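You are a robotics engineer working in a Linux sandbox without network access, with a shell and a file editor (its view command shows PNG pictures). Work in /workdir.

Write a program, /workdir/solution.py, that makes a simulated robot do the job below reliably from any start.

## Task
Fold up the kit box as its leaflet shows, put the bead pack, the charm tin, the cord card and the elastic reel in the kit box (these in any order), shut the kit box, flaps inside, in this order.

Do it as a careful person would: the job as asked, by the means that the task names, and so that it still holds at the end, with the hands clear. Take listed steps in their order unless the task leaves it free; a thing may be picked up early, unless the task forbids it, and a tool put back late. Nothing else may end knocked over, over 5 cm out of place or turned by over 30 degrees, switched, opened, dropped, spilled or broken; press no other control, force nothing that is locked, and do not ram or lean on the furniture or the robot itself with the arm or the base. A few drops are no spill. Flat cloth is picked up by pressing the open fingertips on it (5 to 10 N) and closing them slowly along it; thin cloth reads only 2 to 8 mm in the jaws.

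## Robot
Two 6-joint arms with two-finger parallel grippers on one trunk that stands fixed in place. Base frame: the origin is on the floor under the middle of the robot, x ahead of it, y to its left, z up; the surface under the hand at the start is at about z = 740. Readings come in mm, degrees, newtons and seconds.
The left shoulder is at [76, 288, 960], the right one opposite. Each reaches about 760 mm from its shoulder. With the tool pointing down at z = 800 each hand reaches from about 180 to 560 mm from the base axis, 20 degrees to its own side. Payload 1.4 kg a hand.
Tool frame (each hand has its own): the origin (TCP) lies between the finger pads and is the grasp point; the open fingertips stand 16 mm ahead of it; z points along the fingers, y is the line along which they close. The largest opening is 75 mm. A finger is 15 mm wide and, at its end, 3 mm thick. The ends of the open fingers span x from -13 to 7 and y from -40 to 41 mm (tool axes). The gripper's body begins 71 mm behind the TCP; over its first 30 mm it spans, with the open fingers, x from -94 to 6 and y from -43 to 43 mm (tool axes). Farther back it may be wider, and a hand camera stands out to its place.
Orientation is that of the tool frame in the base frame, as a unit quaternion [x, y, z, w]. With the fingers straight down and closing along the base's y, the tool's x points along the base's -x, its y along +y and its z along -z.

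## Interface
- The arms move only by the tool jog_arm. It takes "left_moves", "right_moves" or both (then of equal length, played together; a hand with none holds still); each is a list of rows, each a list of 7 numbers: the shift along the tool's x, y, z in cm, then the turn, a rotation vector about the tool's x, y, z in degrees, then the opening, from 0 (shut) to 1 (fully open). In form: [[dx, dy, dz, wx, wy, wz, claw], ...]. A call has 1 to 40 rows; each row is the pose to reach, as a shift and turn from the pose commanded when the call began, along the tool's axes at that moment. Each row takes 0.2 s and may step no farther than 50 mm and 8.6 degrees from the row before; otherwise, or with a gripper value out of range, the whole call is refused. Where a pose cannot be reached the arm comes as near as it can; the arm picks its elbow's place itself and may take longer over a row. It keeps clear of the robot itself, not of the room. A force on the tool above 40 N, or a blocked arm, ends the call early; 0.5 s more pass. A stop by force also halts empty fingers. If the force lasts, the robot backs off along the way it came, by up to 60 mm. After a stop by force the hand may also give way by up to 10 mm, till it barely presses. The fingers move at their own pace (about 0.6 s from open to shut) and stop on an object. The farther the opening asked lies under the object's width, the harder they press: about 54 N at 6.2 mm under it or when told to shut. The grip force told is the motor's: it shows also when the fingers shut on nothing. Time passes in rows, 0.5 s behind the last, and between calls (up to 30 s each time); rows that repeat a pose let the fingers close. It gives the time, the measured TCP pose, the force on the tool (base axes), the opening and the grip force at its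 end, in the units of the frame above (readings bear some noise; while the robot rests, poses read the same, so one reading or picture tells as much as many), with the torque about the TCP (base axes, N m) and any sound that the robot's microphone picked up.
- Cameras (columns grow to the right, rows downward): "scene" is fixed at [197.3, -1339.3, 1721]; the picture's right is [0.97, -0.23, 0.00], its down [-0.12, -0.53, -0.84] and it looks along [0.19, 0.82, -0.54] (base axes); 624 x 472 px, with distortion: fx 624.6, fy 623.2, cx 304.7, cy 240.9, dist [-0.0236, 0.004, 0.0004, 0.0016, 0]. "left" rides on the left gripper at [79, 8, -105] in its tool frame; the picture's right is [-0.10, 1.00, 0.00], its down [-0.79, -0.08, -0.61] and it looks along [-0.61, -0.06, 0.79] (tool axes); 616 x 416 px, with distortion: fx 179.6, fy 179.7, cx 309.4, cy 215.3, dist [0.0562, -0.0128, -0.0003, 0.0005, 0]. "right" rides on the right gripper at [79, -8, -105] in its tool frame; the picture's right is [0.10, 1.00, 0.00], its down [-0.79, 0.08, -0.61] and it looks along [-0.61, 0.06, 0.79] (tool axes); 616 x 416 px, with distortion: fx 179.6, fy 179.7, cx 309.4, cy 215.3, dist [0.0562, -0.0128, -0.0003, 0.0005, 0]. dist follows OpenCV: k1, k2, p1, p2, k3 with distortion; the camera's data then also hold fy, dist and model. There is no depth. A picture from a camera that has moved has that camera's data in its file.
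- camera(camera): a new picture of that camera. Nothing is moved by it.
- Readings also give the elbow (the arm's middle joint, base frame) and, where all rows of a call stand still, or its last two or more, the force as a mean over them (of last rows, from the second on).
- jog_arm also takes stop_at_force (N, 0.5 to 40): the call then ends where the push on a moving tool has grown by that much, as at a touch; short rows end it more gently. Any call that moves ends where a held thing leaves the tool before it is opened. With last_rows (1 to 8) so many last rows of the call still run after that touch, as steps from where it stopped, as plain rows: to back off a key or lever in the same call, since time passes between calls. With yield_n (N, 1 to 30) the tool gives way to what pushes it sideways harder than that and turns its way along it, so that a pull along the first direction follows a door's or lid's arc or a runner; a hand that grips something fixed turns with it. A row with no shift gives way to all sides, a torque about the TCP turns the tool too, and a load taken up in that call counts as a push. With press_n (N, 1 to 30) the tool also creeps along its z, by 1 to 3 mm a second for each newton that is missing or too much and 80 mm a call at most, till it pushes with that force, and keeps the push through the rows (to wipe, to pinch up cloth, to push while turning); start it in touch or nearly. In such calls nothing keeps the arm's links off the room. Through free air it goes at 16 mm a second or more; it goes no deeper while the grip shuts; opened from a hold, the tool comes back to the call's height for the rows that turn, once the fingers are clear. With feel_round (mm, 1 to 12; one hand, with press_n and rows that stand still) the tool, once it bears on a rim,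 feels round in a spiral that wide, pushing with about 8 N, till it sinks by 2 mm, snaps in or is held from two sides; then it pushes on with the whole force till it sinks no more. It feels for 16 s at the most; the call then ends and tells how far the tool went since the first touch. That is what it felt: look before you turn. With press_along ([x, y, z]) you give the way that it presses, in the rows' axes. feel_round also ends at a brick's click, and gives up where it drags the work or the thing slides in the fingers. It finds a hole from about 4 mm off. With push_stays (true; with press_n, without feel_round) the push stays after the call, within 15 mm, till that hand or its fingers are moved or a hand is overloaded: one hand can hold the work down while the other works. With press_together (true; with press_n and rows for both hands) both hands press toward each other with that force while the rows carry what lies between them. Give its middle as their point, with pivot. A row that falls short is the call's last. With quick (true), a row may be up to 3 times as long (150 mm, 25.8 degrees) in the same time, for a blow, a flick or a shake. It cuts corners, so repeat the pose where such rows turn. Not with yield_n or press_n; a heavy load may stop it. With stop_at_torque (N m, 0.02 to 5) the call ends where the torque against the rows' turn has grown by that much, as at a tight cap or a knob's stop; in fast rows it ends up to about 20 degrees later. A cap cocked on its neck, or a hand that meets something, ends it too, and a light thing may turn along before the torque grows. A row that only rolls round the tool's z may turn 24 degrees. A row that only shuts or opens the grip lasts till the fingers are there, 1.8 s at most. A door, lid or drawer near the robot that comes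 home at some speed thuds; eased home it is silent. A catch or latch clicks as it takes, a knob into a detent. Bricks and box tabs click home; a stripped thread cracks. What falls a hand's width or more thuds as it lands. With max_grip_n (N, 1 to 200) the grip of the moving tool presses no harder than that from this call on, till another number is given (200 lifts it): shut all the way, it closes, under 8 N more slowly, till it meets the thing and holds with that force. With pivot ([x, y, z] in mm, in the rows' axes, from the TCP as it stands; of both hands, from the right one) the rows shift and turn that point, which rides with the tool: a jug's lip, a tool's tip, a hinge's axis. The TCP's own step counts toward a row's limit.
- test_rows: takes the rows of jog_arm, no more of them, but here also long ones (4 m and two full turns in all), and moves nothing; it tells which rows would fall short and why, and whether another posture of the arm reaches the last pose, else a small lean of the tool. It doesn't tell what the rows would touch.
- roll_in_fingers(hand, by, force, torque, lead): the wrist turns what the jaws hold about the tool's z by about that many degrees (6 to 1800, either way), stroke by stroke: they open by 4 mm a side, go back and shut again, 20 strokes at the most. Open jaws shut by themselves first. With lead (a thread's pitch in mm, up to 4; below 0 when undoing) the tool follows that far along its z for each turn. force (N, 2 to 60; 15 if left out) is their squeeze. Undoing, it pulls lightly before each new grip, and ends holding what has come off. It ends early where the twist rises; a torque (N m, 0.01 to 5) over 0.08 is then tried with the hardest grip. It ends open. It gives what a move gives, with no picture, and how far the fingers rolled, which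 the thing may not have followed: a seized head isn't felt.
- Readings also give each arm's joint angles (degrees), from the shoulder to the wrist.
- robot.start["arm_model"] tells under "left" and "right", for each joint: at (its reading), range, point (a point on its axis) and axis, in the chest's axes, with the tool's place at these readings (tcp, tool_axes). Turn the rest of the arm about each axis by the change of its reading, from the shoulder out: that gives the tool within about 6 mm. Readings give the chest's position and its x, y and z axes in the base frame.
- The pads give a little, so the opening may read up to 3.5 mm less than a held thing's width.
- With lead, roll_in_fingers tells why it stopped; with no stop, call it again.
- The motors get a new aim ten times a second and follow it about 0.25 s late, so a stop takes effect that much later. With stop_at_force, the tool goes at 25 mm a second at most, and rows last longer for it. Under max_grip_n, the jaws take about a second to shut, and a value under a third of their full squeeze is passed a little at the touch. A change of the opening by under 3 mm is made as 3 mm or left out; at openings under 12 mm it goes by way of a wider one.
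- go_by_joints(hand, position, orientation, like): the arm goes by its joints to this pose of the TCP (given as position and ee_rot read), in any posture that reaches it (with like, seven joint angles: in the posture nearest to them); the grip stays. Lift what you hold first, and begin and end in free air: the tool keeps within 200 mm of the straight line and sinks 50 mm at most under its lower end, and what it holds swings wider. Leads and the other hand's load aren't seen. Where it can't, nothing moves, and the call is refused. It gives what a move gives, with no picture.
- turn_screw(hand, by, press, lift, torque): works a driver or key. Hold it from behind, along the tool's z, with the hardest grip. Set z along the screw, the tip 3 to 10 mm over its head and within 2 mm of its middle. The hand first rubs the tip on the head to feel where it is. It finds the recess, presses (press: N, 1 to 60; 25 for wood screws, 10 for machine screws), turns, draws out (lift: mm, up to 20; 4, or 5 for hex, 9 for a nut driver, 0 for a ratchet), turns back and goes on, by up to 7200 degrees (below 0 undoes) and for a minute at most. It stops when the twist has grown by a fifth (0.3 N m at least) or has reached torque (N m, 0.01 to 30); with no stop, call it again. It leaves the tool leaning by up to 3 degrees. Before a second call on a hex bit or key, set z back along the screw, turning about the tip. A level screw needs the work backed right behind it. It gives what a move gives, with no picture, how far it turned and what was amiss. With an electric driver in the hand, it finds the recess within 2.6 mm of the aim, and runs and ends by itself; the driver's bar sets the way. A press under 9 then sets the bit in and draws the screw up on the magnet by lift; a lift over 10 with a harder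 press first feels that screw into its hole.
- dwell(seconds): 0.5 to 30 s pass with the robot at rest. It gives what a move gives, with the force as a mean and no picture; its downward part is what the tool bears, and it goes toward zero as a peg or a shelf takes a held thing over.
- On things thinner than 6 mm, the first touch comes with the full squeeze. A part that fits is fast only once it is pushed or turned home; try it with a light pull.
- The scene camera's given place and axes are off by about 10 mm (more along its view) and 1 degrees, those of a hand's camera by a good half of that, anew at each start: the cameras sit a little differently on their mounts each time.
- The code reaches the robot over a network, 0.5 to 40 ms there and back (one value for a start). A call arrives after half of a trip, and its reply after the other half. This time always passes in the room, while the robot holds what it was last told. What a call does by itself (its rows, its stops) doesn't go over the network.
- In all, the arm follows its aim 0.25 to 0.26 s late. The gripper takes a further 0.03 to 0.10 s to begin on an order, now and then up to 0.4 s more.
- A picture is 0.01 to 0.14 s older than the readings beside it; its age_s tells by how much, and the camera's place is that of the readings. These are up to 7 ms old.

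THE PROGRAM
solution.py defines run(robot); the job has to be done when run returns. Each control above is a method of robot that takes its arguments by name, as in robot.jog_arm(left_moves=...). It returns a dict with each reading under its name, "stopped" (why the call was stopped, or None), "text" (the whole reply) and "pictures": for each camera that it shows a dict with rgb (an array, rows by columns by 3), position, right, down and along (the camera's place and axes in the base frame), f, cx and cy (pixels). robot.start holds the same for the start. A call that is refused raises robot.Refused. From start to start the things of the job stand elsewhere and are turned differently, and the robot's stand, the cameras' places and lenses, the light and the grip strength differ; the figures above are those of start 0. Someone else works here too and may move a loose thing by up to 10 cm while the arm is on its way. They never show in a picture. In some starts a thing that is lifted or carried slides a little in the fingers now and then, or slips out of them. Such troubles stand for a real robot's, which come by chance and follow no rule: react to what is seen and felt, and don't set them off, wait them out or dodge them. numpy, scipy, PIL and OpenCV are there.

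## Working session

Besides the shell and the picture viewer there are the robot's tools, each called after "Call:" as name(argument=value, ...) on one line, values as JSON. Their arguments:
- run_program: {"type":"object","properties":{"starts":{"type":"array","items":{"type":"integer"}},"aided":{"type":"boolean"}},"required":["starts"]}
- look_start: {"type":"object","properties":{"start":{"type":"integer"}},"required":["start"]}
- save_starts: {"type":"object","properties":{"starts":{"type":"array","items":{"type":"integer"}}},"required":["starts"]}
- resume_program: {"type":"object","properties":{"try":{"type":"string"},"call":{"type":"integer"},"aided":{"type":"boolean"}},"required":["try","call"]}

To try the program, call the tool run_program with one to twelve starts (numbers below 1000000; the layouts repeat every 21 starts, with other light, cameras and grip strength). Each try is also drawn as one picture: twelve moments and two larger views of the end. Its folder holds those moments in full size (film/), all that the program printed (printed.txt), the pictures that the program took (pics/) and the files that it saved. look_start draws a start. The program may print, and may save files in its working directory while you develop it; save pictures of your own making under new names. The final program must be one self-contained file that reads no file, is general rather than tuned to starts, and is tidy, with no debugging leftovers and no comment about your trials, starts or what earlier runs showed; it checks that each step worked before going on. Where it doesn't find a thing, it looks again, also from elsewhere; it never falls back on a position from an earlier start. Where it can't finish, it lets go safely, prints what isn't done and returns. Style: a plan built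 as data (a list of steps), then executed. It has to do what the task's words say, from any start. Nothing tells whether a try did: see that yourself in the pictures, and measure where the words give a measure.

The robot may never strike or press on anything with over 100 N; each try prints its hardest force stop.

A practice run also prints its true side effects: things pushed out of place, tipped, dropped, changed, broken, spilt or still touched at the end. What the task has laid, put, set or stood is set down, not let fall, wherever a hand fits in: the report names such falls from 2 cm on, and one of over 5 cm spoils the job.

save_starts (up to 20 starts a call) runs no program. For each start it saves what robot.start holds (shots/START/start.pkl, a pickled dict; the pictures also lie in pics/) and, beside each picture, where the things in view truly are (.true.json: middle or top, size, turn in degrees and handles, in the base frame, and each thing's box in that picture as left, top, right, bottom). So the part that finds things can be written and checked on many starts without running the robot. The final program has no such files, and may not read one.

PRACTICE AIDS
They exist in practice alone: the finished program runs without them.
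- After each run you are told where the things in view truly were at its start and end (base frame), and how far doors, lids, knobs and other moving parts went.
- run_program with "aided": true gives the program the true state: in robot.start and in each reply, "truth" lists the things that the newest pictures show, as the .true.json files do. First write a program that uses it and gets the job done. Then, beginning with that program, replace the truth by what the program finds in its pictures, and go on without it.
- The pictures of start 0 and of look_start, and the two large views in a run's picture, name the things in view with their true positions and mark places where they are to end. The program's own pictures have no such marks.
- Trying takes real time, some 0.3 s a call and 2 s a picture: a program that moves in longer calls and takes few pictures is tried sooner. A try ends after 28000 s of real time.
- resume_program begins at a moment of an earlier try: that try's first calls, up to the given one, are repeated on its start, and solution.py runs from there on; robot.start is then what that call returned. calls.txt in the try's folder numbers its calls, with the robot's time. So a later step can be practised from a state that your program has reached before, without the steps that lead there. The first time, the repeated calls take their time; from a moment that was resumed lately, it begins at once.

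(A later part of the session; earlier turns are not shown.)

View /workdir/runs/098_start335/film.png

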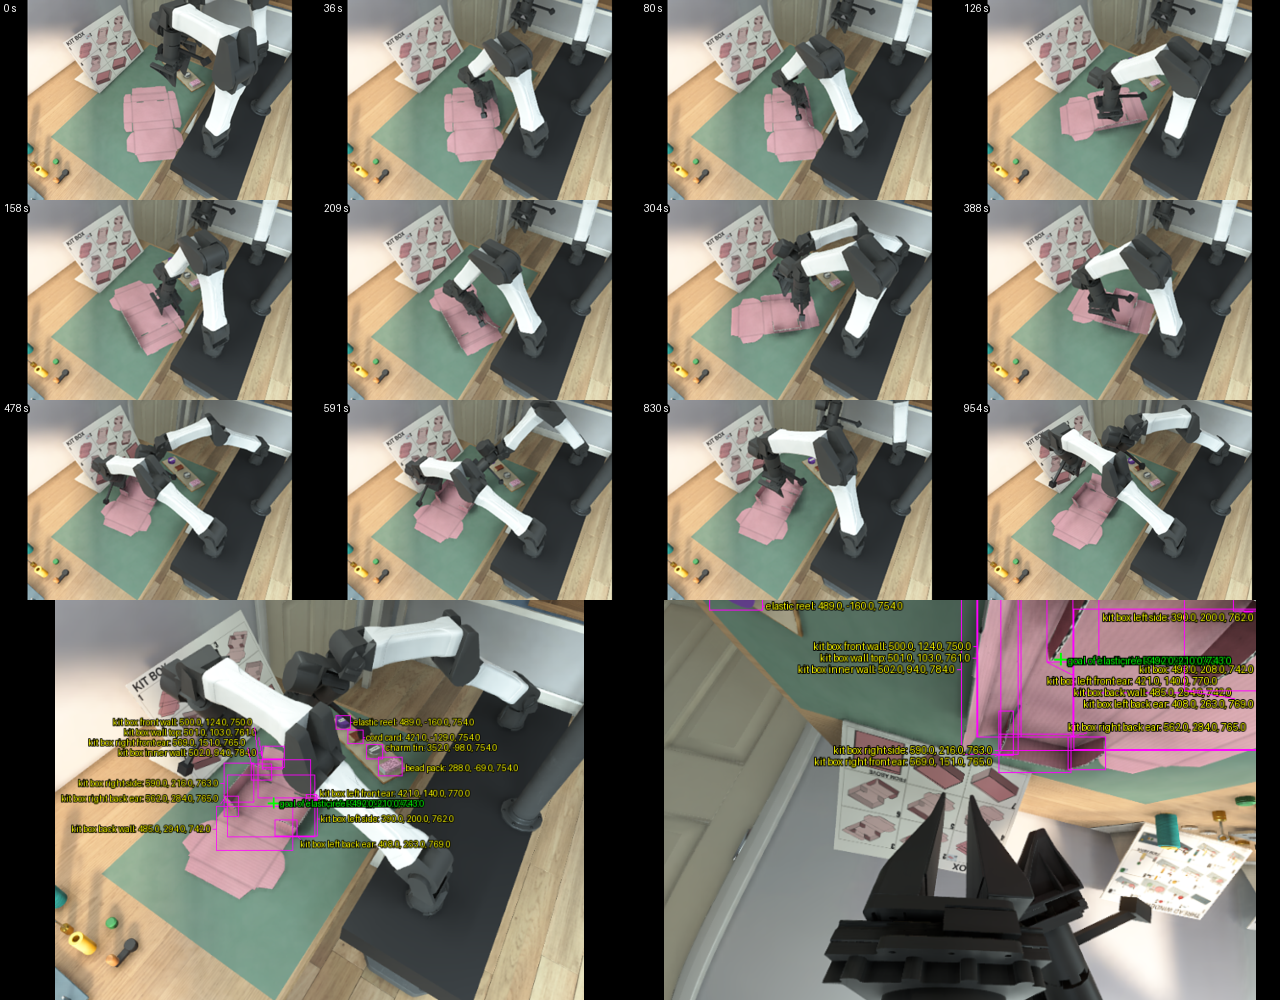

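View /workdir/v/ends0.png

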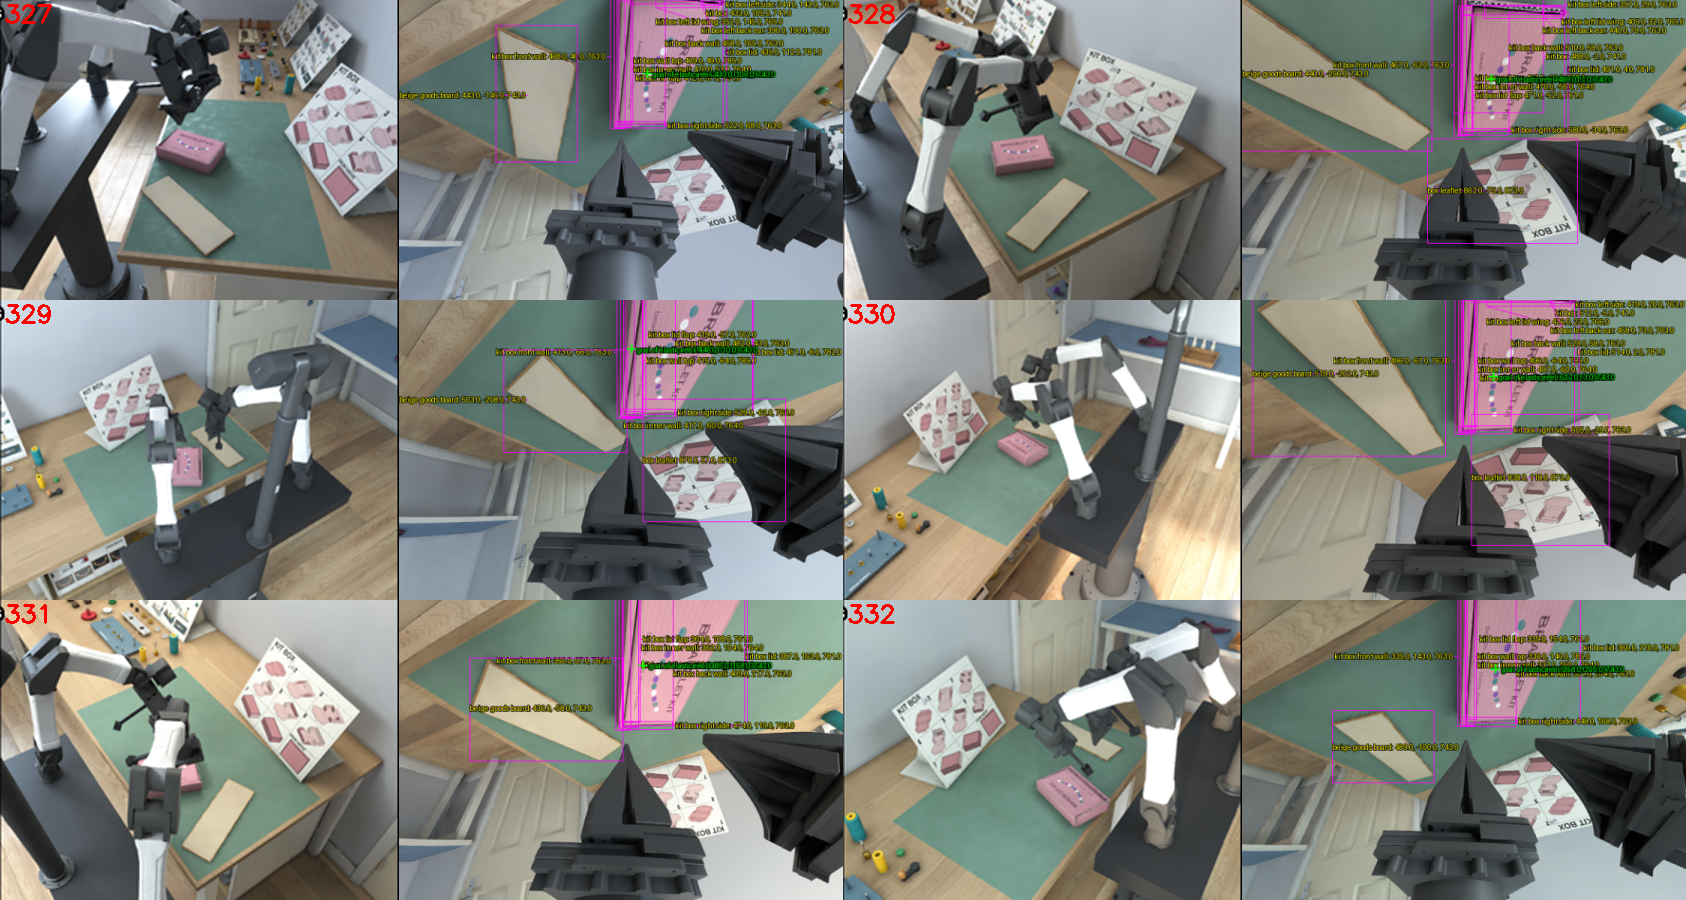

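View /workdir/v/ends1.png

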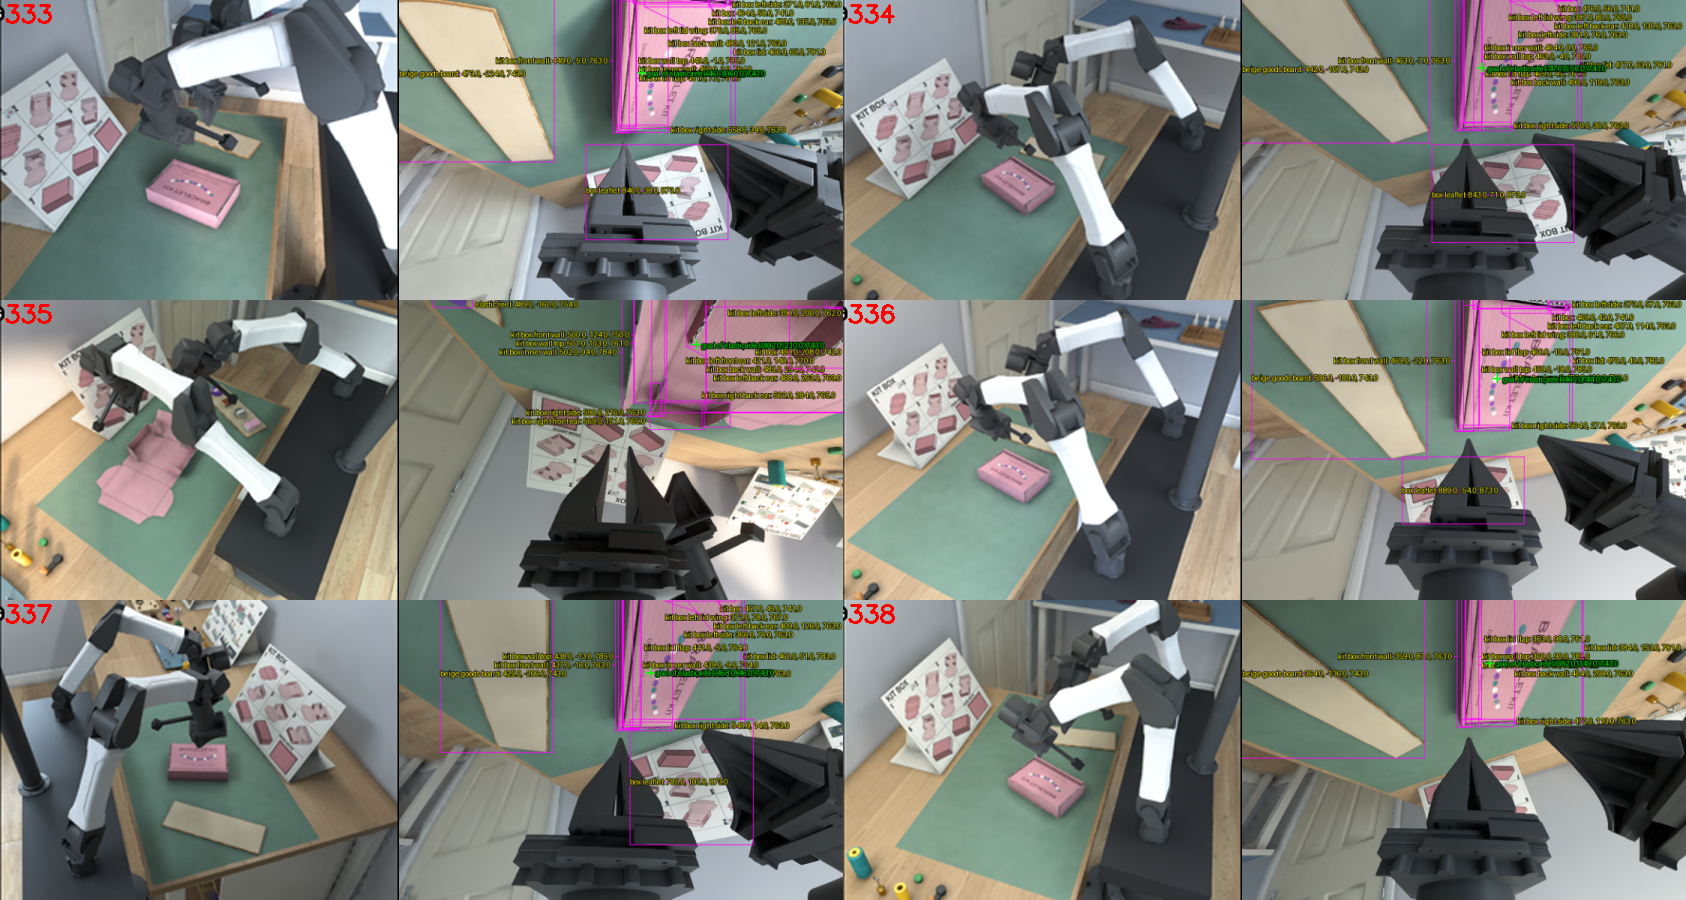

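```bash
cd /workdir && wc -l src/*.py && grep -n "^class \|^def " src/*.py | head -150; awk 'NR>=235 && NR<=330' runs/098_start335/calls.txt | cut -c1-170
```

```text
   234 src/a_geometry.py
   128 src/b_card.py
   384 src/c_vision.py
   252 src/d_motion.py
   125 src/e_scene.py
   161 src/f_planner.py
   132 src/g_strokes.py
   260 src/h_job.py
   661 src/i_steps.py
  2337 total
src/a_geometry.py:24:class Failed(Exception):
src/a_geometry.py:30:def cos(angle):
src/a_geometry.py:34:def sin(angle):
src/a_geometry.py:38:def bearing(x, y):
src/a_geometry.py:42:def wrap(angle):
src/a_geometry.py:46:def norm(v):
src/a_geometry.py:50:def unit(v):
src/a_geometry.py:55:def turn(axis, angle):
src/a_geometry.py:62:def rotation_vector(R):
src/a_geometry.py:66:def pose(R=np.eye(3), p=(0, 0, 0)):
src/a_geometry.py:72:def shift(x=0.0, y=0.0, z=0.0):
src/a_geometry.py:76:def inverse(T):
src/a_geometry.py:80:def apply(T, points):
src/a_geometry.py:84:def about(point, axis, angle):
src/a_geometry.py:90:def blend(A, B, share):
src/a_geometry.py:96:def steps_between(A, B, mm, degrees):
src/a_geometry.py:102:def on_table(places):
src/a_geometry.py:115:def grid(*ranges):
src/a_geometry.py:129:def arm_chain(hand, q):
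src/a_geometry.py:144:def tool_at(hand, q):
src/a_geometry.py:148:def joints_for(hand, T):
src/a_geometry.py:168:def joint_slack(q):
src/a_geometry.py:174:def hand_balls(hand):
src/a_geometry.py:186:def hands_apart(left, right):
src/a_geometry.py:195:def links(hand, q):
src/a_geometry.py:204:def arms_apart(one, other):
src/a_geometry.py:211:def attitude(toward, lean, pitch=0.0, side=1):
src/a_geometry.py:221:def facing(camera, pitch=0.0):
src/a_geometry.py:226:def reach(point, R, across=0.0):
src/a_geometry.py:231:def tip_of(T):
src/b_card.py:7:class Panel:
src/b_card.py:28:def make_panels():
src/b_card.py:61:def lineage(name):
src/b_card.py:69:def hung_on(creases):
src/b_card.py:74:def fold(angles):
src/b_card.py:83:def rim_samples(spacing=4.0):
src/b_card.py:99:def face_samples(spacing=12.0):
src/b_card.py:112:def carried(places, owners, points):
src/b_card.py:117:def first_card(places, eye, rays):
src/c_vision.py:7:def read_tool(reply, hand):
src/c_vision.py:11:def read_camera(data):
src/c_vision.py:16:def disc(size):
src/c_vision.py:20:def opened(mask, size):
src/c_vision.py:24:def grown(mask, size):
src/c_vision.py:28:def tint(rgb):
src/c_vision.py:34:def balanced(rgb):
src/c_vision.py:46:class Picture:
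src/c_vision.py:133:class Tracker:
src/d_motion.py:12:def give(hand, q, push):
src/d_motion.py:21:def strain(hand, q, push):
src/d_motion.py:27:class Arm:
src/d_motion.py:38:class Arms:
src/e_scene.py:7:class Thing:
src/e_scene.py:54:def patch(low, high, cell, height=0.0):
src/e_scene.py:60:def from_above(tracker, pictures, masks, points, heights=(0.0,)):
src/e_scene.py:71:def find_good(tracker, pictures, good, low, high, foot):
src/e_scene.py:86:class Table:
src/f_planner.py:8:class Part:
src/f_planner.py:18:def parts(hand, stroke, keys, *options, gap=0.0, push=None):
src/f_planner.py:28:def card_points(angles, without=()):
src/f_planner.py:35:def clear_of(points, options, room=3.0):
src/f_planner.py:47:def pairs(firsts, seconds, room=12.0):
src/f_planner.py:56:def in_batches(function, places):
src/f_planner.py:61:class Planner:
src/g_strokes.py:6:def pressing(point, toward, lean, pitch, side, height=0.0):
src/g_strokes.py:11:def holders(hand, points, toward):
src/g_strokes.py:16:def radial(name, angle):
src/g_strokes.py:20:def astride(name, along, pitch, side, inside, roll, gap):
src/g_strokes.py:27:def at_back_ear(hand, roll, pitch, angle, radius=39.0):
src/g_strokes.py:40:def on_front_ear(hand, begin, pitch, angle):
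src/g_strokes.py:47:def on_side(hand, camera, along, pitch, out=0.0):
src/g_strokes.py:52:def front_contact(along, stage):
src/g_strokes.py:61:def front_force(stage):
src/g_strokes.py:65:def front_lean(stage):
src/g_strokes.py:69:def front_gap(stage):
src/g_strokes.py:74:def at_front(side, along, pitch, stage):
src/g_strokes.py:79:def round_front(side, along, pitch, stage, wall=90.0, spare=0.0):
src/g_strokes.py:90:def on_flap(along, pitch, side, slope, flap=52.0, out=0.0):
src/g_strokes.py:97:def on_lid(pitch, side, wall, lid, radius, lean, off=0.0):
src/g_strokes.py:103:def before_box(pitch, side, y, z, lean):
src/g_strokes.py:108:def grasp(camera, pitch, point=(0, 0), foot=0.0):
src/g_strokes.py:114:def side_grips():
src/g_strokes.py:121:def flat_grips():
src/h_job.py:11:class Job:
src/i_steps.py:3:class Step:
src/i_steps.py:27:class FoldUp(Step):
src/i_steps.py:105:class FoldEar(Step):
src/i_steps.py:125:class FoldBackEar(FoldEar):
src/i_steps.py:145:class FoldFrontEar(FoldEar):
src/i_steps.py:168:class LockFront(Step):
src/i_steps.py:320:class RaiseLid(Step):
src/i_steps.py:356:class Pack(Step):
src/i_steps.py:501:class Shut(Step):
src/i_steps.py:628:def attempt(job, steps):
src/i_steps.py:649:def run(robot):
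235 417.6 s jog_arm
236 419.0 s jog_arm
237 420.1 s jog_arm
238 421.1 s jog_arm
239 422.2 s jog_arm
240 423.4 s jog_arm
241 424.5 s jog_arm
242 425.5 s jog_arm
243 426.4 s jog_arm
244 427.8 s jog_arm
245 429.0 s jog_arm
246 430.2 s jog_arm
247 431.7 s jog_arm
248 433.7 s jog_arm
249 434.8 s jog_arm
250 436.1 s jog_arm
251 439.1 s jog_arm
252 441.4 s jog_arm
253 442.6 s jog_arm
254 443.9 s jog_arm
255 446.0 s jog_arm
256 448.0 s jog_arm
257 449.1 s jog_arm
258 450.4 s jog_arm
259 453.2 s jog_arm
260 454.3 s jog_arm
261 457.3 s jog_arm
262 459.6 s jog_arm
263 460.8 s jog_arm
264 462.1 s jog_arm
265 464.2 s jog_arm
266 466.2 s jog_arm
267 467.3 s jog_arm
268 468.6 s jog_arm
269 471.4 s jog_arm
270 472.5 s jog_arm
271 475.5 s jog_arm
272 477.8 s jog_arm
273 479.0 s jog_arm
274 480.4 s jog_arm
275 481.9 s jog_arm
276 483.1 s jog_arm
277 484.8 s jog_arm
278 485.6 s jog_arm
279 486.7 s jog_arm
280 487.6 s jog_arm
281 488.8 s jog_arm
282 489.9 s jog_arm
283 491.2 s jog_arm
284 492.4 s jog_arm
285 493.5 s jog_arm
286 494.6 s jog_arm
287 495.7 s jog_arm
288 496.6 s jog_arm
289 498.3 s jog_arm
290 499.0 s go_by_joints
291 499.8 s go_by_joints
292 500.7 s jog_arm
293 501.9 s jog_arm
294 503.1 s jog_arm
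295 504.2 s jog_arm
296 505.3 s jog_arm
297 506.0 s jog_arm
298 507.1 s jog_arm
299 508.1 s jog_arm
300 509.2 s jog_arm
301 510.4 s jog_arm
302 511.5 s jog_arm
303 512.6 s jog_arm
304 513.6 s jog_arm
305 514.5 s jog_arm
306 515.8 s jog_arm
307 517.2 s jog_arm
308 518.8 s jog_arm
309 519.6 s go_by_joints
310 520.3 s go_by_joints
311 520.4 s camera
312 520.5 s camera
313 524.2 s jog_arm
314 527.1 s jog_arm
315 527.1 s camera
316 527.2 s camera
317 529.2 s jog_arm
318 530.7 s jog_arm
319 531.6 s jog_arm
320 533.6 s jog_arm
321 535.3 s jog_arm
322 537.9 s jog_arm
323 538.8 s jog_arm
324 540.3 s jog_arm
325 541.0 s go_by_joints
326 541.8 s go_by_joints
327 542.8 s jog_arm
328 544.4 s jog_arm
329 545.2 s go_by_joints
330 545.9 s go_by_joints
```

```bash
cd /workdir && sed -n 1,320p src/i_steps.py
```

```text
# ---------------------------------------------------------------- the steps

class Step:
    """One step of the job.

    `result` holds the angles at which it leaves creases and `ranges` the angles to try when looking how they stand.
    `find_teams` lists the ways for the hands to do it; `perform` does it in one of them, checks the effect,
    and may give earlier steps that have to be done again.
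    """
    title, result, ranges, known_teams = "", {}, {}, None

    def card(self, done=False, without=(), also=None):
        """Points on the card as it stands before or after this step, with some creases bent otherwise."""
        angles = {name: angle for step in PLAN[:PLAN.index(self) + done] for name, angle in step.result.items()}
        return card_points({**angles, **(also or {})}, without)

    def teams(self, job):
        self.known_teams = self.known_teams or self.find_teams()
        return self.known_teams

    def take_stock(self, job):
        """See how things stand after a failure; gives whether the step is done after all."""
        job.review(self.ranges)
        return False


class FoldUp(Step):
    """Bend a flat panel so far that it springs back to where it belongs.

    One finger presses the card onto the table, the other grips the panel's edge, and a roll of the hand takes the
    edge up.  Each such stroke leaves the panel steeper, till the jaws can shut and so fold it over.
    """
    LEVEL, ROLL, PRESS, DEEPEST = -2.3, 27.0, 21.0, 42.0

    def __init__(self, name, bend, rest, short, alongs):
        self.name, self.bend, self.rest, self.short, self.alongs = name, bend, rest, short, alongs
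        self.title, self.result, self.width = f"fold up the {name}", {name: rest}, PANELS[name].width
        self.ranges = {name: np.arange(0, rest + 25, 3)}
        self.push = -self.PRESS * Z - 3 * PANELS[name].outward

    def find_teams(self):
        first, last = self.inside(0), self.inside(90)
        keys = [(first, self.LEVEL, OPENING), (first, self.ROLL, OPENING), (last, self.ROLL, 10)]
        return [(part,) for hand in HANDS for part in clear_of(self.card(without=[self.name]), parts(
            hand, partial(astride, self.name), keys, self.alongs, (14, 22, 7), (1, -1), gap=OPENING, push=self.push))]

    def inside(self, angle, spare=5.0):
        """How far inside the crease the inner finger stands, so that the outer one clears a panel at this angle."""
        return min(OPENING - spare - self.width * cos(angle), self.DEEPEST)

    def opening(self, inside, roll, angle):
        """The opening at which the outer finger touches the panel: at its edge first, later on its face."""
        if angle < 90 + roll:
            return inside * cos(roll) + self.width * cos(angle - roll)
        return (inside * sin(angle) + HALF_CARD * (1 + cos(angle))) / sin(angle - roll)

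    def stroke(self, arms, part, begin, inside):
        """Take the panel on from an angle; gives the angle to which it was to be bent."""
        hand, flat = part.hand, begin < 10
        at, push, start = partial(part.stroke, inside), {hand: self.push}, self.LEVEL * flat

        def lifted(roll):
            slope = sin(begin - start) + inside * (sin(roll) - sin(start)) / self.width
            return roll + np.degrees(np.arcsin(min(slope, 0.95)))

        def grip(roll, squeeze, **options):
            gap = self.opening(inside, roll, lifted(roll))
            told = max(gap - 12, self.opening(inside, roll, roll + 78), last)
            arms.go({hand: at(roll, gap)}, push, {hand: told}, degrees=2, max_grip_n=squeeze, **options)

        closing = lifted(self.ROLL) > self.ROLL + 55
        end = self.bend if closing else lifted(self.ROLL)
        last = self.opening(inside, self.ROLL, end) - (1 if closing else 7)
        arms.go({hand: shift(z=8) @ at(start, OPENING)})
        arms.go({hand: shift(z=-1) @ at(start, OPENING)}, {hand: -1.5 * Z}, mm=4, hold=1)
        arms.go({hand: at(start, OPENING)}, {hand: -self.PRESS * Z})
        before = np.inf
        while arms.gap(hand) < before - 1.5:
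            before = arms.gap(hand)
            grip(start, 13, hold=2)
        grip(13, 13 if flat else 12)
        grip(self.ROLL, 13 if flat else 8)
        if closing:
            arms.go({hand: at(self.ROLL, last)}, push, {hand: last}, mm=2.5, hold=2, gradually=True, max_grip_n=13)
            arms.wait(12 if end > 140 else 0.5)
        arms.go({hand: at(self.ROLL, arms.gap(hand))}, {hand: -8 * Z})
        arms.go({hand: at(self.ROLL, OPENING)}, {hand: -4 * Z}, {hand: OPENING}, mm=12, gradually=True, max_grip_n=200)
        return end

    def perform(self, job, part):
        arms, tracker, above = job.arms, job.tracker, part.stroke(self.inside(0), 0, OPENING)
        job.approach({part.hand: above}, gap={part.hand: OPENING})
        spare = 5.0
        while spare < 10:
            begin = tracker.angles[self.name]
            end = self.stroke(arms, part, begin, self.inside(begin, spare))
            arms.go({part.hand: [shift(z=35) @ arms.aim(part.hand), shift(z=85) @ above]}, hold=1)
            job.measure({self.name: np.arange(max(begin - 9, 0), max(0.6 * end, begin) + 12, 3)}, mm=8)
            if tracker.angles[self.name] > self.rest - self.short:
                return
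            spare += 2.5 * (tracker.angles[self.name] < begin + 4)
        raise Failed(f"it stands at {tracker.angles[self.name]:.0f} degrees")


class FoldEar(Step):
    """Swing an ear in past its place, so that it springs back to lie along the wall."""

    def __init__(self, hand, end):
        self.hand, self.name, self.side = hand, f"{hand} {end} ear", f"{hand} side"
        self.title, self.result = f"fold in the {self.name}", {self.name: 88}
        self.ranges = {self.side: np.arange(58, 97, 4), self.name: np.arange(-8, 121, 6)}

    def with_holders(self, workers):
        spots = [(-SIGN[self.hand] * x, 0) for x in (35, 15)]
        return pairs(clear_of(self.card(without=[self.name]), workers, -3),
                     clear_of(self.card(done=True), holders(OTHER[self.hand], spots, OUTWARD[OTHER[self.hand]])))

    def check(self, job):
        job.tracker.expect_angles(self.result)
        angles = job.review(self.ranges)
        if angles[self.name] < 74:
            raise Failed(f"it stands at {angles[self.name]:.0f} degrees")


class FoldBackEar(FoldEar):
    def __init__(self, hand):
        super().__init__(hand, "back")

    def find_teams(self):
        keys = [(-45, 45), (25,), (90,), (165,)]
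        return self.with_holders(parts(self.hand, partial(at_back_ear, self.hand), keys, (50, 25, 75), (0, 18)))

    def perform(self, job, worker, holder):
        arms, hand, stroke = job.arms, self.hand, worker.stroke
        job.approach({hand: stroke(-45, 45), holder.hand: holder.stroke()})
        job.hold(holder, 10)
        arms.go({hand: stroke(-45, 45)})
        for begin, end in ((-20, 25), (25, 80), (80, 140), (140, 165)):
            push = 1.2 * np.array([-SIGN[hand] * cos(end), -sin(end), 0])
            arms.go({hand: [stroke(angle) for angle in np.linspace(begin, end, 6)[1:]]}, push={hand: push}, mm=10)
        arms.go({hand: [stroke(angle) for angle in (140, 115, 90, 70)]}, mm=15)
        self.check(job)


class FoldFrontEar(FoldEar):
    def __init__(self, hand):
        super().__init__(hand, "front")

    def find_teams(self):
        keys = [(-5,), (90,), (170,)]
        workers = parts(self.hand, partial(on_front_ear, self.hand), keys, (10, 25, 40), (10, 24), gap=6)
        return self.with_holders(workers)

    def perform(self, job, worker, holder):
        arms, hand, stroke = job.arms, self.hand, worker.stroke
        begin = job.tracker.angles[self.name] - 5
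        first = shift(x=SIGN[hand] * np.clip(20 * cos(job.tracker.angles[self.side]), 0, 8)) @ stroke(begin)
        job.approach({hand: first, holder.hand: holder.stroke()}, gap={hand: 50})
        job.hold(holder, 10)
        arms.go({hand: first})
        arms.go({hand: stroke(begin + 15)}, gap={hand: 22})
        arms.go({hand: stroke(begin + 35)}, gap={hand: 6}, hold=3)
        arms.go({hand: [stroke(angle) for angle in np.linspace(begin + 45, 170, 14)]}, mm=10, degrees=8, hold=2)
        arms.go({hand: [stroke(angle) for angle in (160, 140, 120, 100, 88)]}, gap={hand: 12}, degrees=8)
        self.check(job)


class LockFront(Step):
    """Raise the front wall, roll the inner wall over the ears and press its tabs into their slots."""
    title, result = "raise and lock the front wall", {"front wall": 90, "wall top": 81, "inner wall": 98}
    ranges = {"front wall": np.arange(0, 91, 6), "wall top": (0, 28, 54, 80), "inner wall": np.arange(0, 99, 14)}
    TILT = about(np.array([0.0, 260.0, 0.0]), X, -5.5)

    def find_teams(self):
        keys, teams = [(-8,), (12,), (90,), (150,), (200,), (250,)], []
        for hand, s in SIGN.items():
            workers = parts(hand, at_front, keys, (-s, s), s * np.array([10, -15, 35, -35]), (25, 12, 38))
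            grips = parts(OTHER[hand], on_side, [()], (OTHER[hand], hand), (90, 270), (15, 23), (42, 30), push=-9 * Z)
            teams += pairs(workers, grips, 25)
        return teams

    def get_under(self, arms, worker, holder):
        """Tip the front off the table and slide the other hand's fingers under it."""
        wedge, grip = worker.stroke(12), holder.stroke()
        wedge = shift(z=8 - tip_of(wedge)[2]) @ wedge
        arms.go({holder.hand: self.TILT @ grip, worker.hand: shift(y=-32, z=40) @ wedge})
        arms.go({worker.hand: shift(y=-28) @ wedge})
        arms.go({worker.hand: wedge}, mm=8)
        pushes = {holder.hand: (0, -2, -2), worker.hand: (0, 2, 2)}
        arms.go({holder.hand: grip, worker.hand: wedge}, pushes, mm=5, hold=2)

    @staticmethod
    def upright(worker, y, z):
        side, along, pitch = worker.stroke.args
        return reach((along, y, z), turn(Y, side * pitch) @ attitude(270, 0, 0, side))

    @staticmethod
    def take_up(job, worker, wall, curl):
        """Raise a front that is curled already with the outer finger, and bring the inner one down on it."""
        arms, hand, at = job.arms, worker.hand, partial(round_front, *worker.stroke.args)
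        stages = np.linspace(min(90 + curl, 200), 220, 6)
        path = [at(stages[0], angle, OPENING)[0] for angle in np.linspace(wall, 90, 5)]
        first = shift(y=-10, z=-2) @ path[0]
        arms.go({hand: shift(z=30) @ first @ shift(z=-60)}, gap={hand: OPENING})
        arms.go({hand: [first @ shift(z=-60), first]}, mm=15)
        job.braced(hand, path, 3 * Y, mm=6)
        job.steer({hand: path[-1]}, 2)
        for stage in stages:
            T, gap = at(stage)
            push = np.array([0, np.interp(stage, [170, 220], [4, 0]), -np.interp(stage, stages[[0, 2]], [0, 5])])
            job.braced(hand, T, push, gap={hand: gap}, mm=4, hold=1, gradually=True)
        return stages[-1]

    def roll(self, job, worker, begin, between):
        """Push the front up and over.  Where the inner wall lands on an ear, shutting the jaws levers it past."""
        hand, stroke = worker.hand, worker.stroke
        for _ in range(3):
            contact = partial(front_contact, stroke.args[1])
            stage = job.follow(hand, stroke, contact, front_force, begin, 250, front_gap, between)
            if stage > 235:
                return
            if stage < 165:
                break
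            begin = 185
            job.braced(hand, self.upright(worker, -57, 36), -5 * Z, gap={hand: 17}, mm=4, hold=3)
            job.braced(hand, stroke(begin), np.zeros(3), gap={hand: front_gap(begin)}, mm=5, hold=1, gradually=True)
        raise Failed("the inner wall does not go over")

    def squeeze(self, arms, worker):
        """Shut the jaws on the walls low down, where the tabs do not jam on the floor."""
        hand, at = worker.hand, partial(self.upright, worker)
        for force in (4, 8, 12):
            arms.go({hand: at(-53, 5)}, {hand: -force * Z}, {hand: 32}, mm=4, hold=2, max_grip_n=200)
            arms.go({hand: at(-61, 6)}, gap={hand: 0}, mm=2.5, hold=3, gradually=True)
            if arms.gap(hand) < 12:
                return
        raise Failed("the inner wall jams on the floor")

    def grip_lightly(self, arms, worker):
        """Take the walls between the fingers high up, so lightly that the fingers can slide down them."""
        hand, T = worker.hand, self.upright(worker, -61, 19)
        for most in (7.5, 10, 7.5, 9):
            arms.go({hand: T}, gap={hand: 17}, mm=6, hold=1)
            arms.go({hand: T}, gap={hand: 0}, hold=7, max_grip_n=most)
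            if arms.gap(hand) < 11 and arms.reply[f"{hand}_grasp_force"] < 17:
                return

    def draw_in(self, arms, worker):
        """Slide down the squeezed walls, which draws the tabs into their slots."""
        hand, at = worker.hand, partial(self.upright, worker)
        for _ in range(3):
            self.squeeze(arms, worker)
            if not self.locked(arms):
                arms.go({hand: at(-61, 6)}, gap={hand: 17}, hold=1)
                self.grip_lightly(arms, worker)
                arms.go({hand: at(-61, 4)}, {hand: -17 * Z}, mm=3, hold=3)
                arms.go({hand: at(-61, 4)}, {hand: -12 * Z}, hold=2, max_grip_n=200)
            arms.go({hand: arms.pose(hand)}, hold=1)
            if self.locked(arms):
                break
        arms.go({hand: arms.aim(hand)}, gap={hand: 30}, hold=3)
        arms.go({hand: at(-61, 85)})

    def press_home(self, job, worker):
        """Press on the wall's top till the tabs click."""
        arms, hand, at = job.arms, worker.hand, partial(self.upright, worker)
        arms.go({hand: at(-61, 85)}, gap={hand: 0}, hold=3)
        for y in (-60, -57, -63):
            arms.go({hand: at(y, 58)})
            job.steer({hand: at(y, 51)}, 2)
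            level = arms.push(hand) * (1, 1, 0)
            for force in (2, 6, 12, 17):
                arms.go({hand: at(y, 46)}, {hand: level - force * Z}, hold=2)
                if self.locked(arms):
                    return
                if arms.tip(hand)[2] < 35:
                    break
            arms.rise(hand, height=62)

    @staticmethod
    def locked(arms):
        return arms.heard.count("click") > 1

    def perform(self, job, worker, holder):
        arms, angles, grip = job.arms, job.tracker.angles, holder.stroke()
        wall, curl = angles["front wall"], angles["wall top"] + angles["inner wall"]

        def keep_up():
            """The box goes with the hand that pinches it."""
            held = arms.frame @ arms.pose(holder.hand) @ inverse(grip)
            yaw = bearing(*held[:2, 0])
            corner = apply(held, tip_of(grip)) - turn(Z, yaw) @ tip_of(grip)
            job.tracker.expect_place((*corner[:2], yaw))
            arms.frame = on_table(job.tracker.place)

        if not self.locked(arms):
            job.approach({holder.hand: grip, worker.hand: worker.stroke(-8)}, gap={holder.hand: 48})
            job.pinch(holder)
            if curl < 35:
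                self.get_under(arms, worker, holder)
            arms.go({holder.hand: grip}, {holder.hand: -12 * Z})
            keep_up()
            if wall + curl < 240:
                self.roll(job, worker, 12 if curl < 35 else self.take_up(job, worker, wall, curl), keep_up)
            else:
                arms.go({worker.hand: [self.upright(worker, -54, z) for z in (80, 30)]}, gap={worker.hand: 42}, mm=15)
            self.draw_in(arms, worker)
            if not self.locked(arms):
                self.press_home(job, worker)
            job.ease(*HANDS)
            arms.go({holder.hand: arms.aim(holder.hand)}, gap={holder.hand: 24}, hold=2)
        if not self.locked(arms):
            raise Failed("the tabs did not click")
        job.tracker.expect_angles({**self.result, **{f"{h} {n}": 90 for h in HANDS for n in ("side", "front ear")}})
        ears = [step for step in PLAN if isinstance(step, FoldBackEar)]     # the pinch on the side may have opened one
        angles = job.review({ear.name: np.arange(52, 101, 6) for ear in ears})
        return [ear for ear in ears if angles[ear.name] < 78]


class RaiseLid(Step):
```

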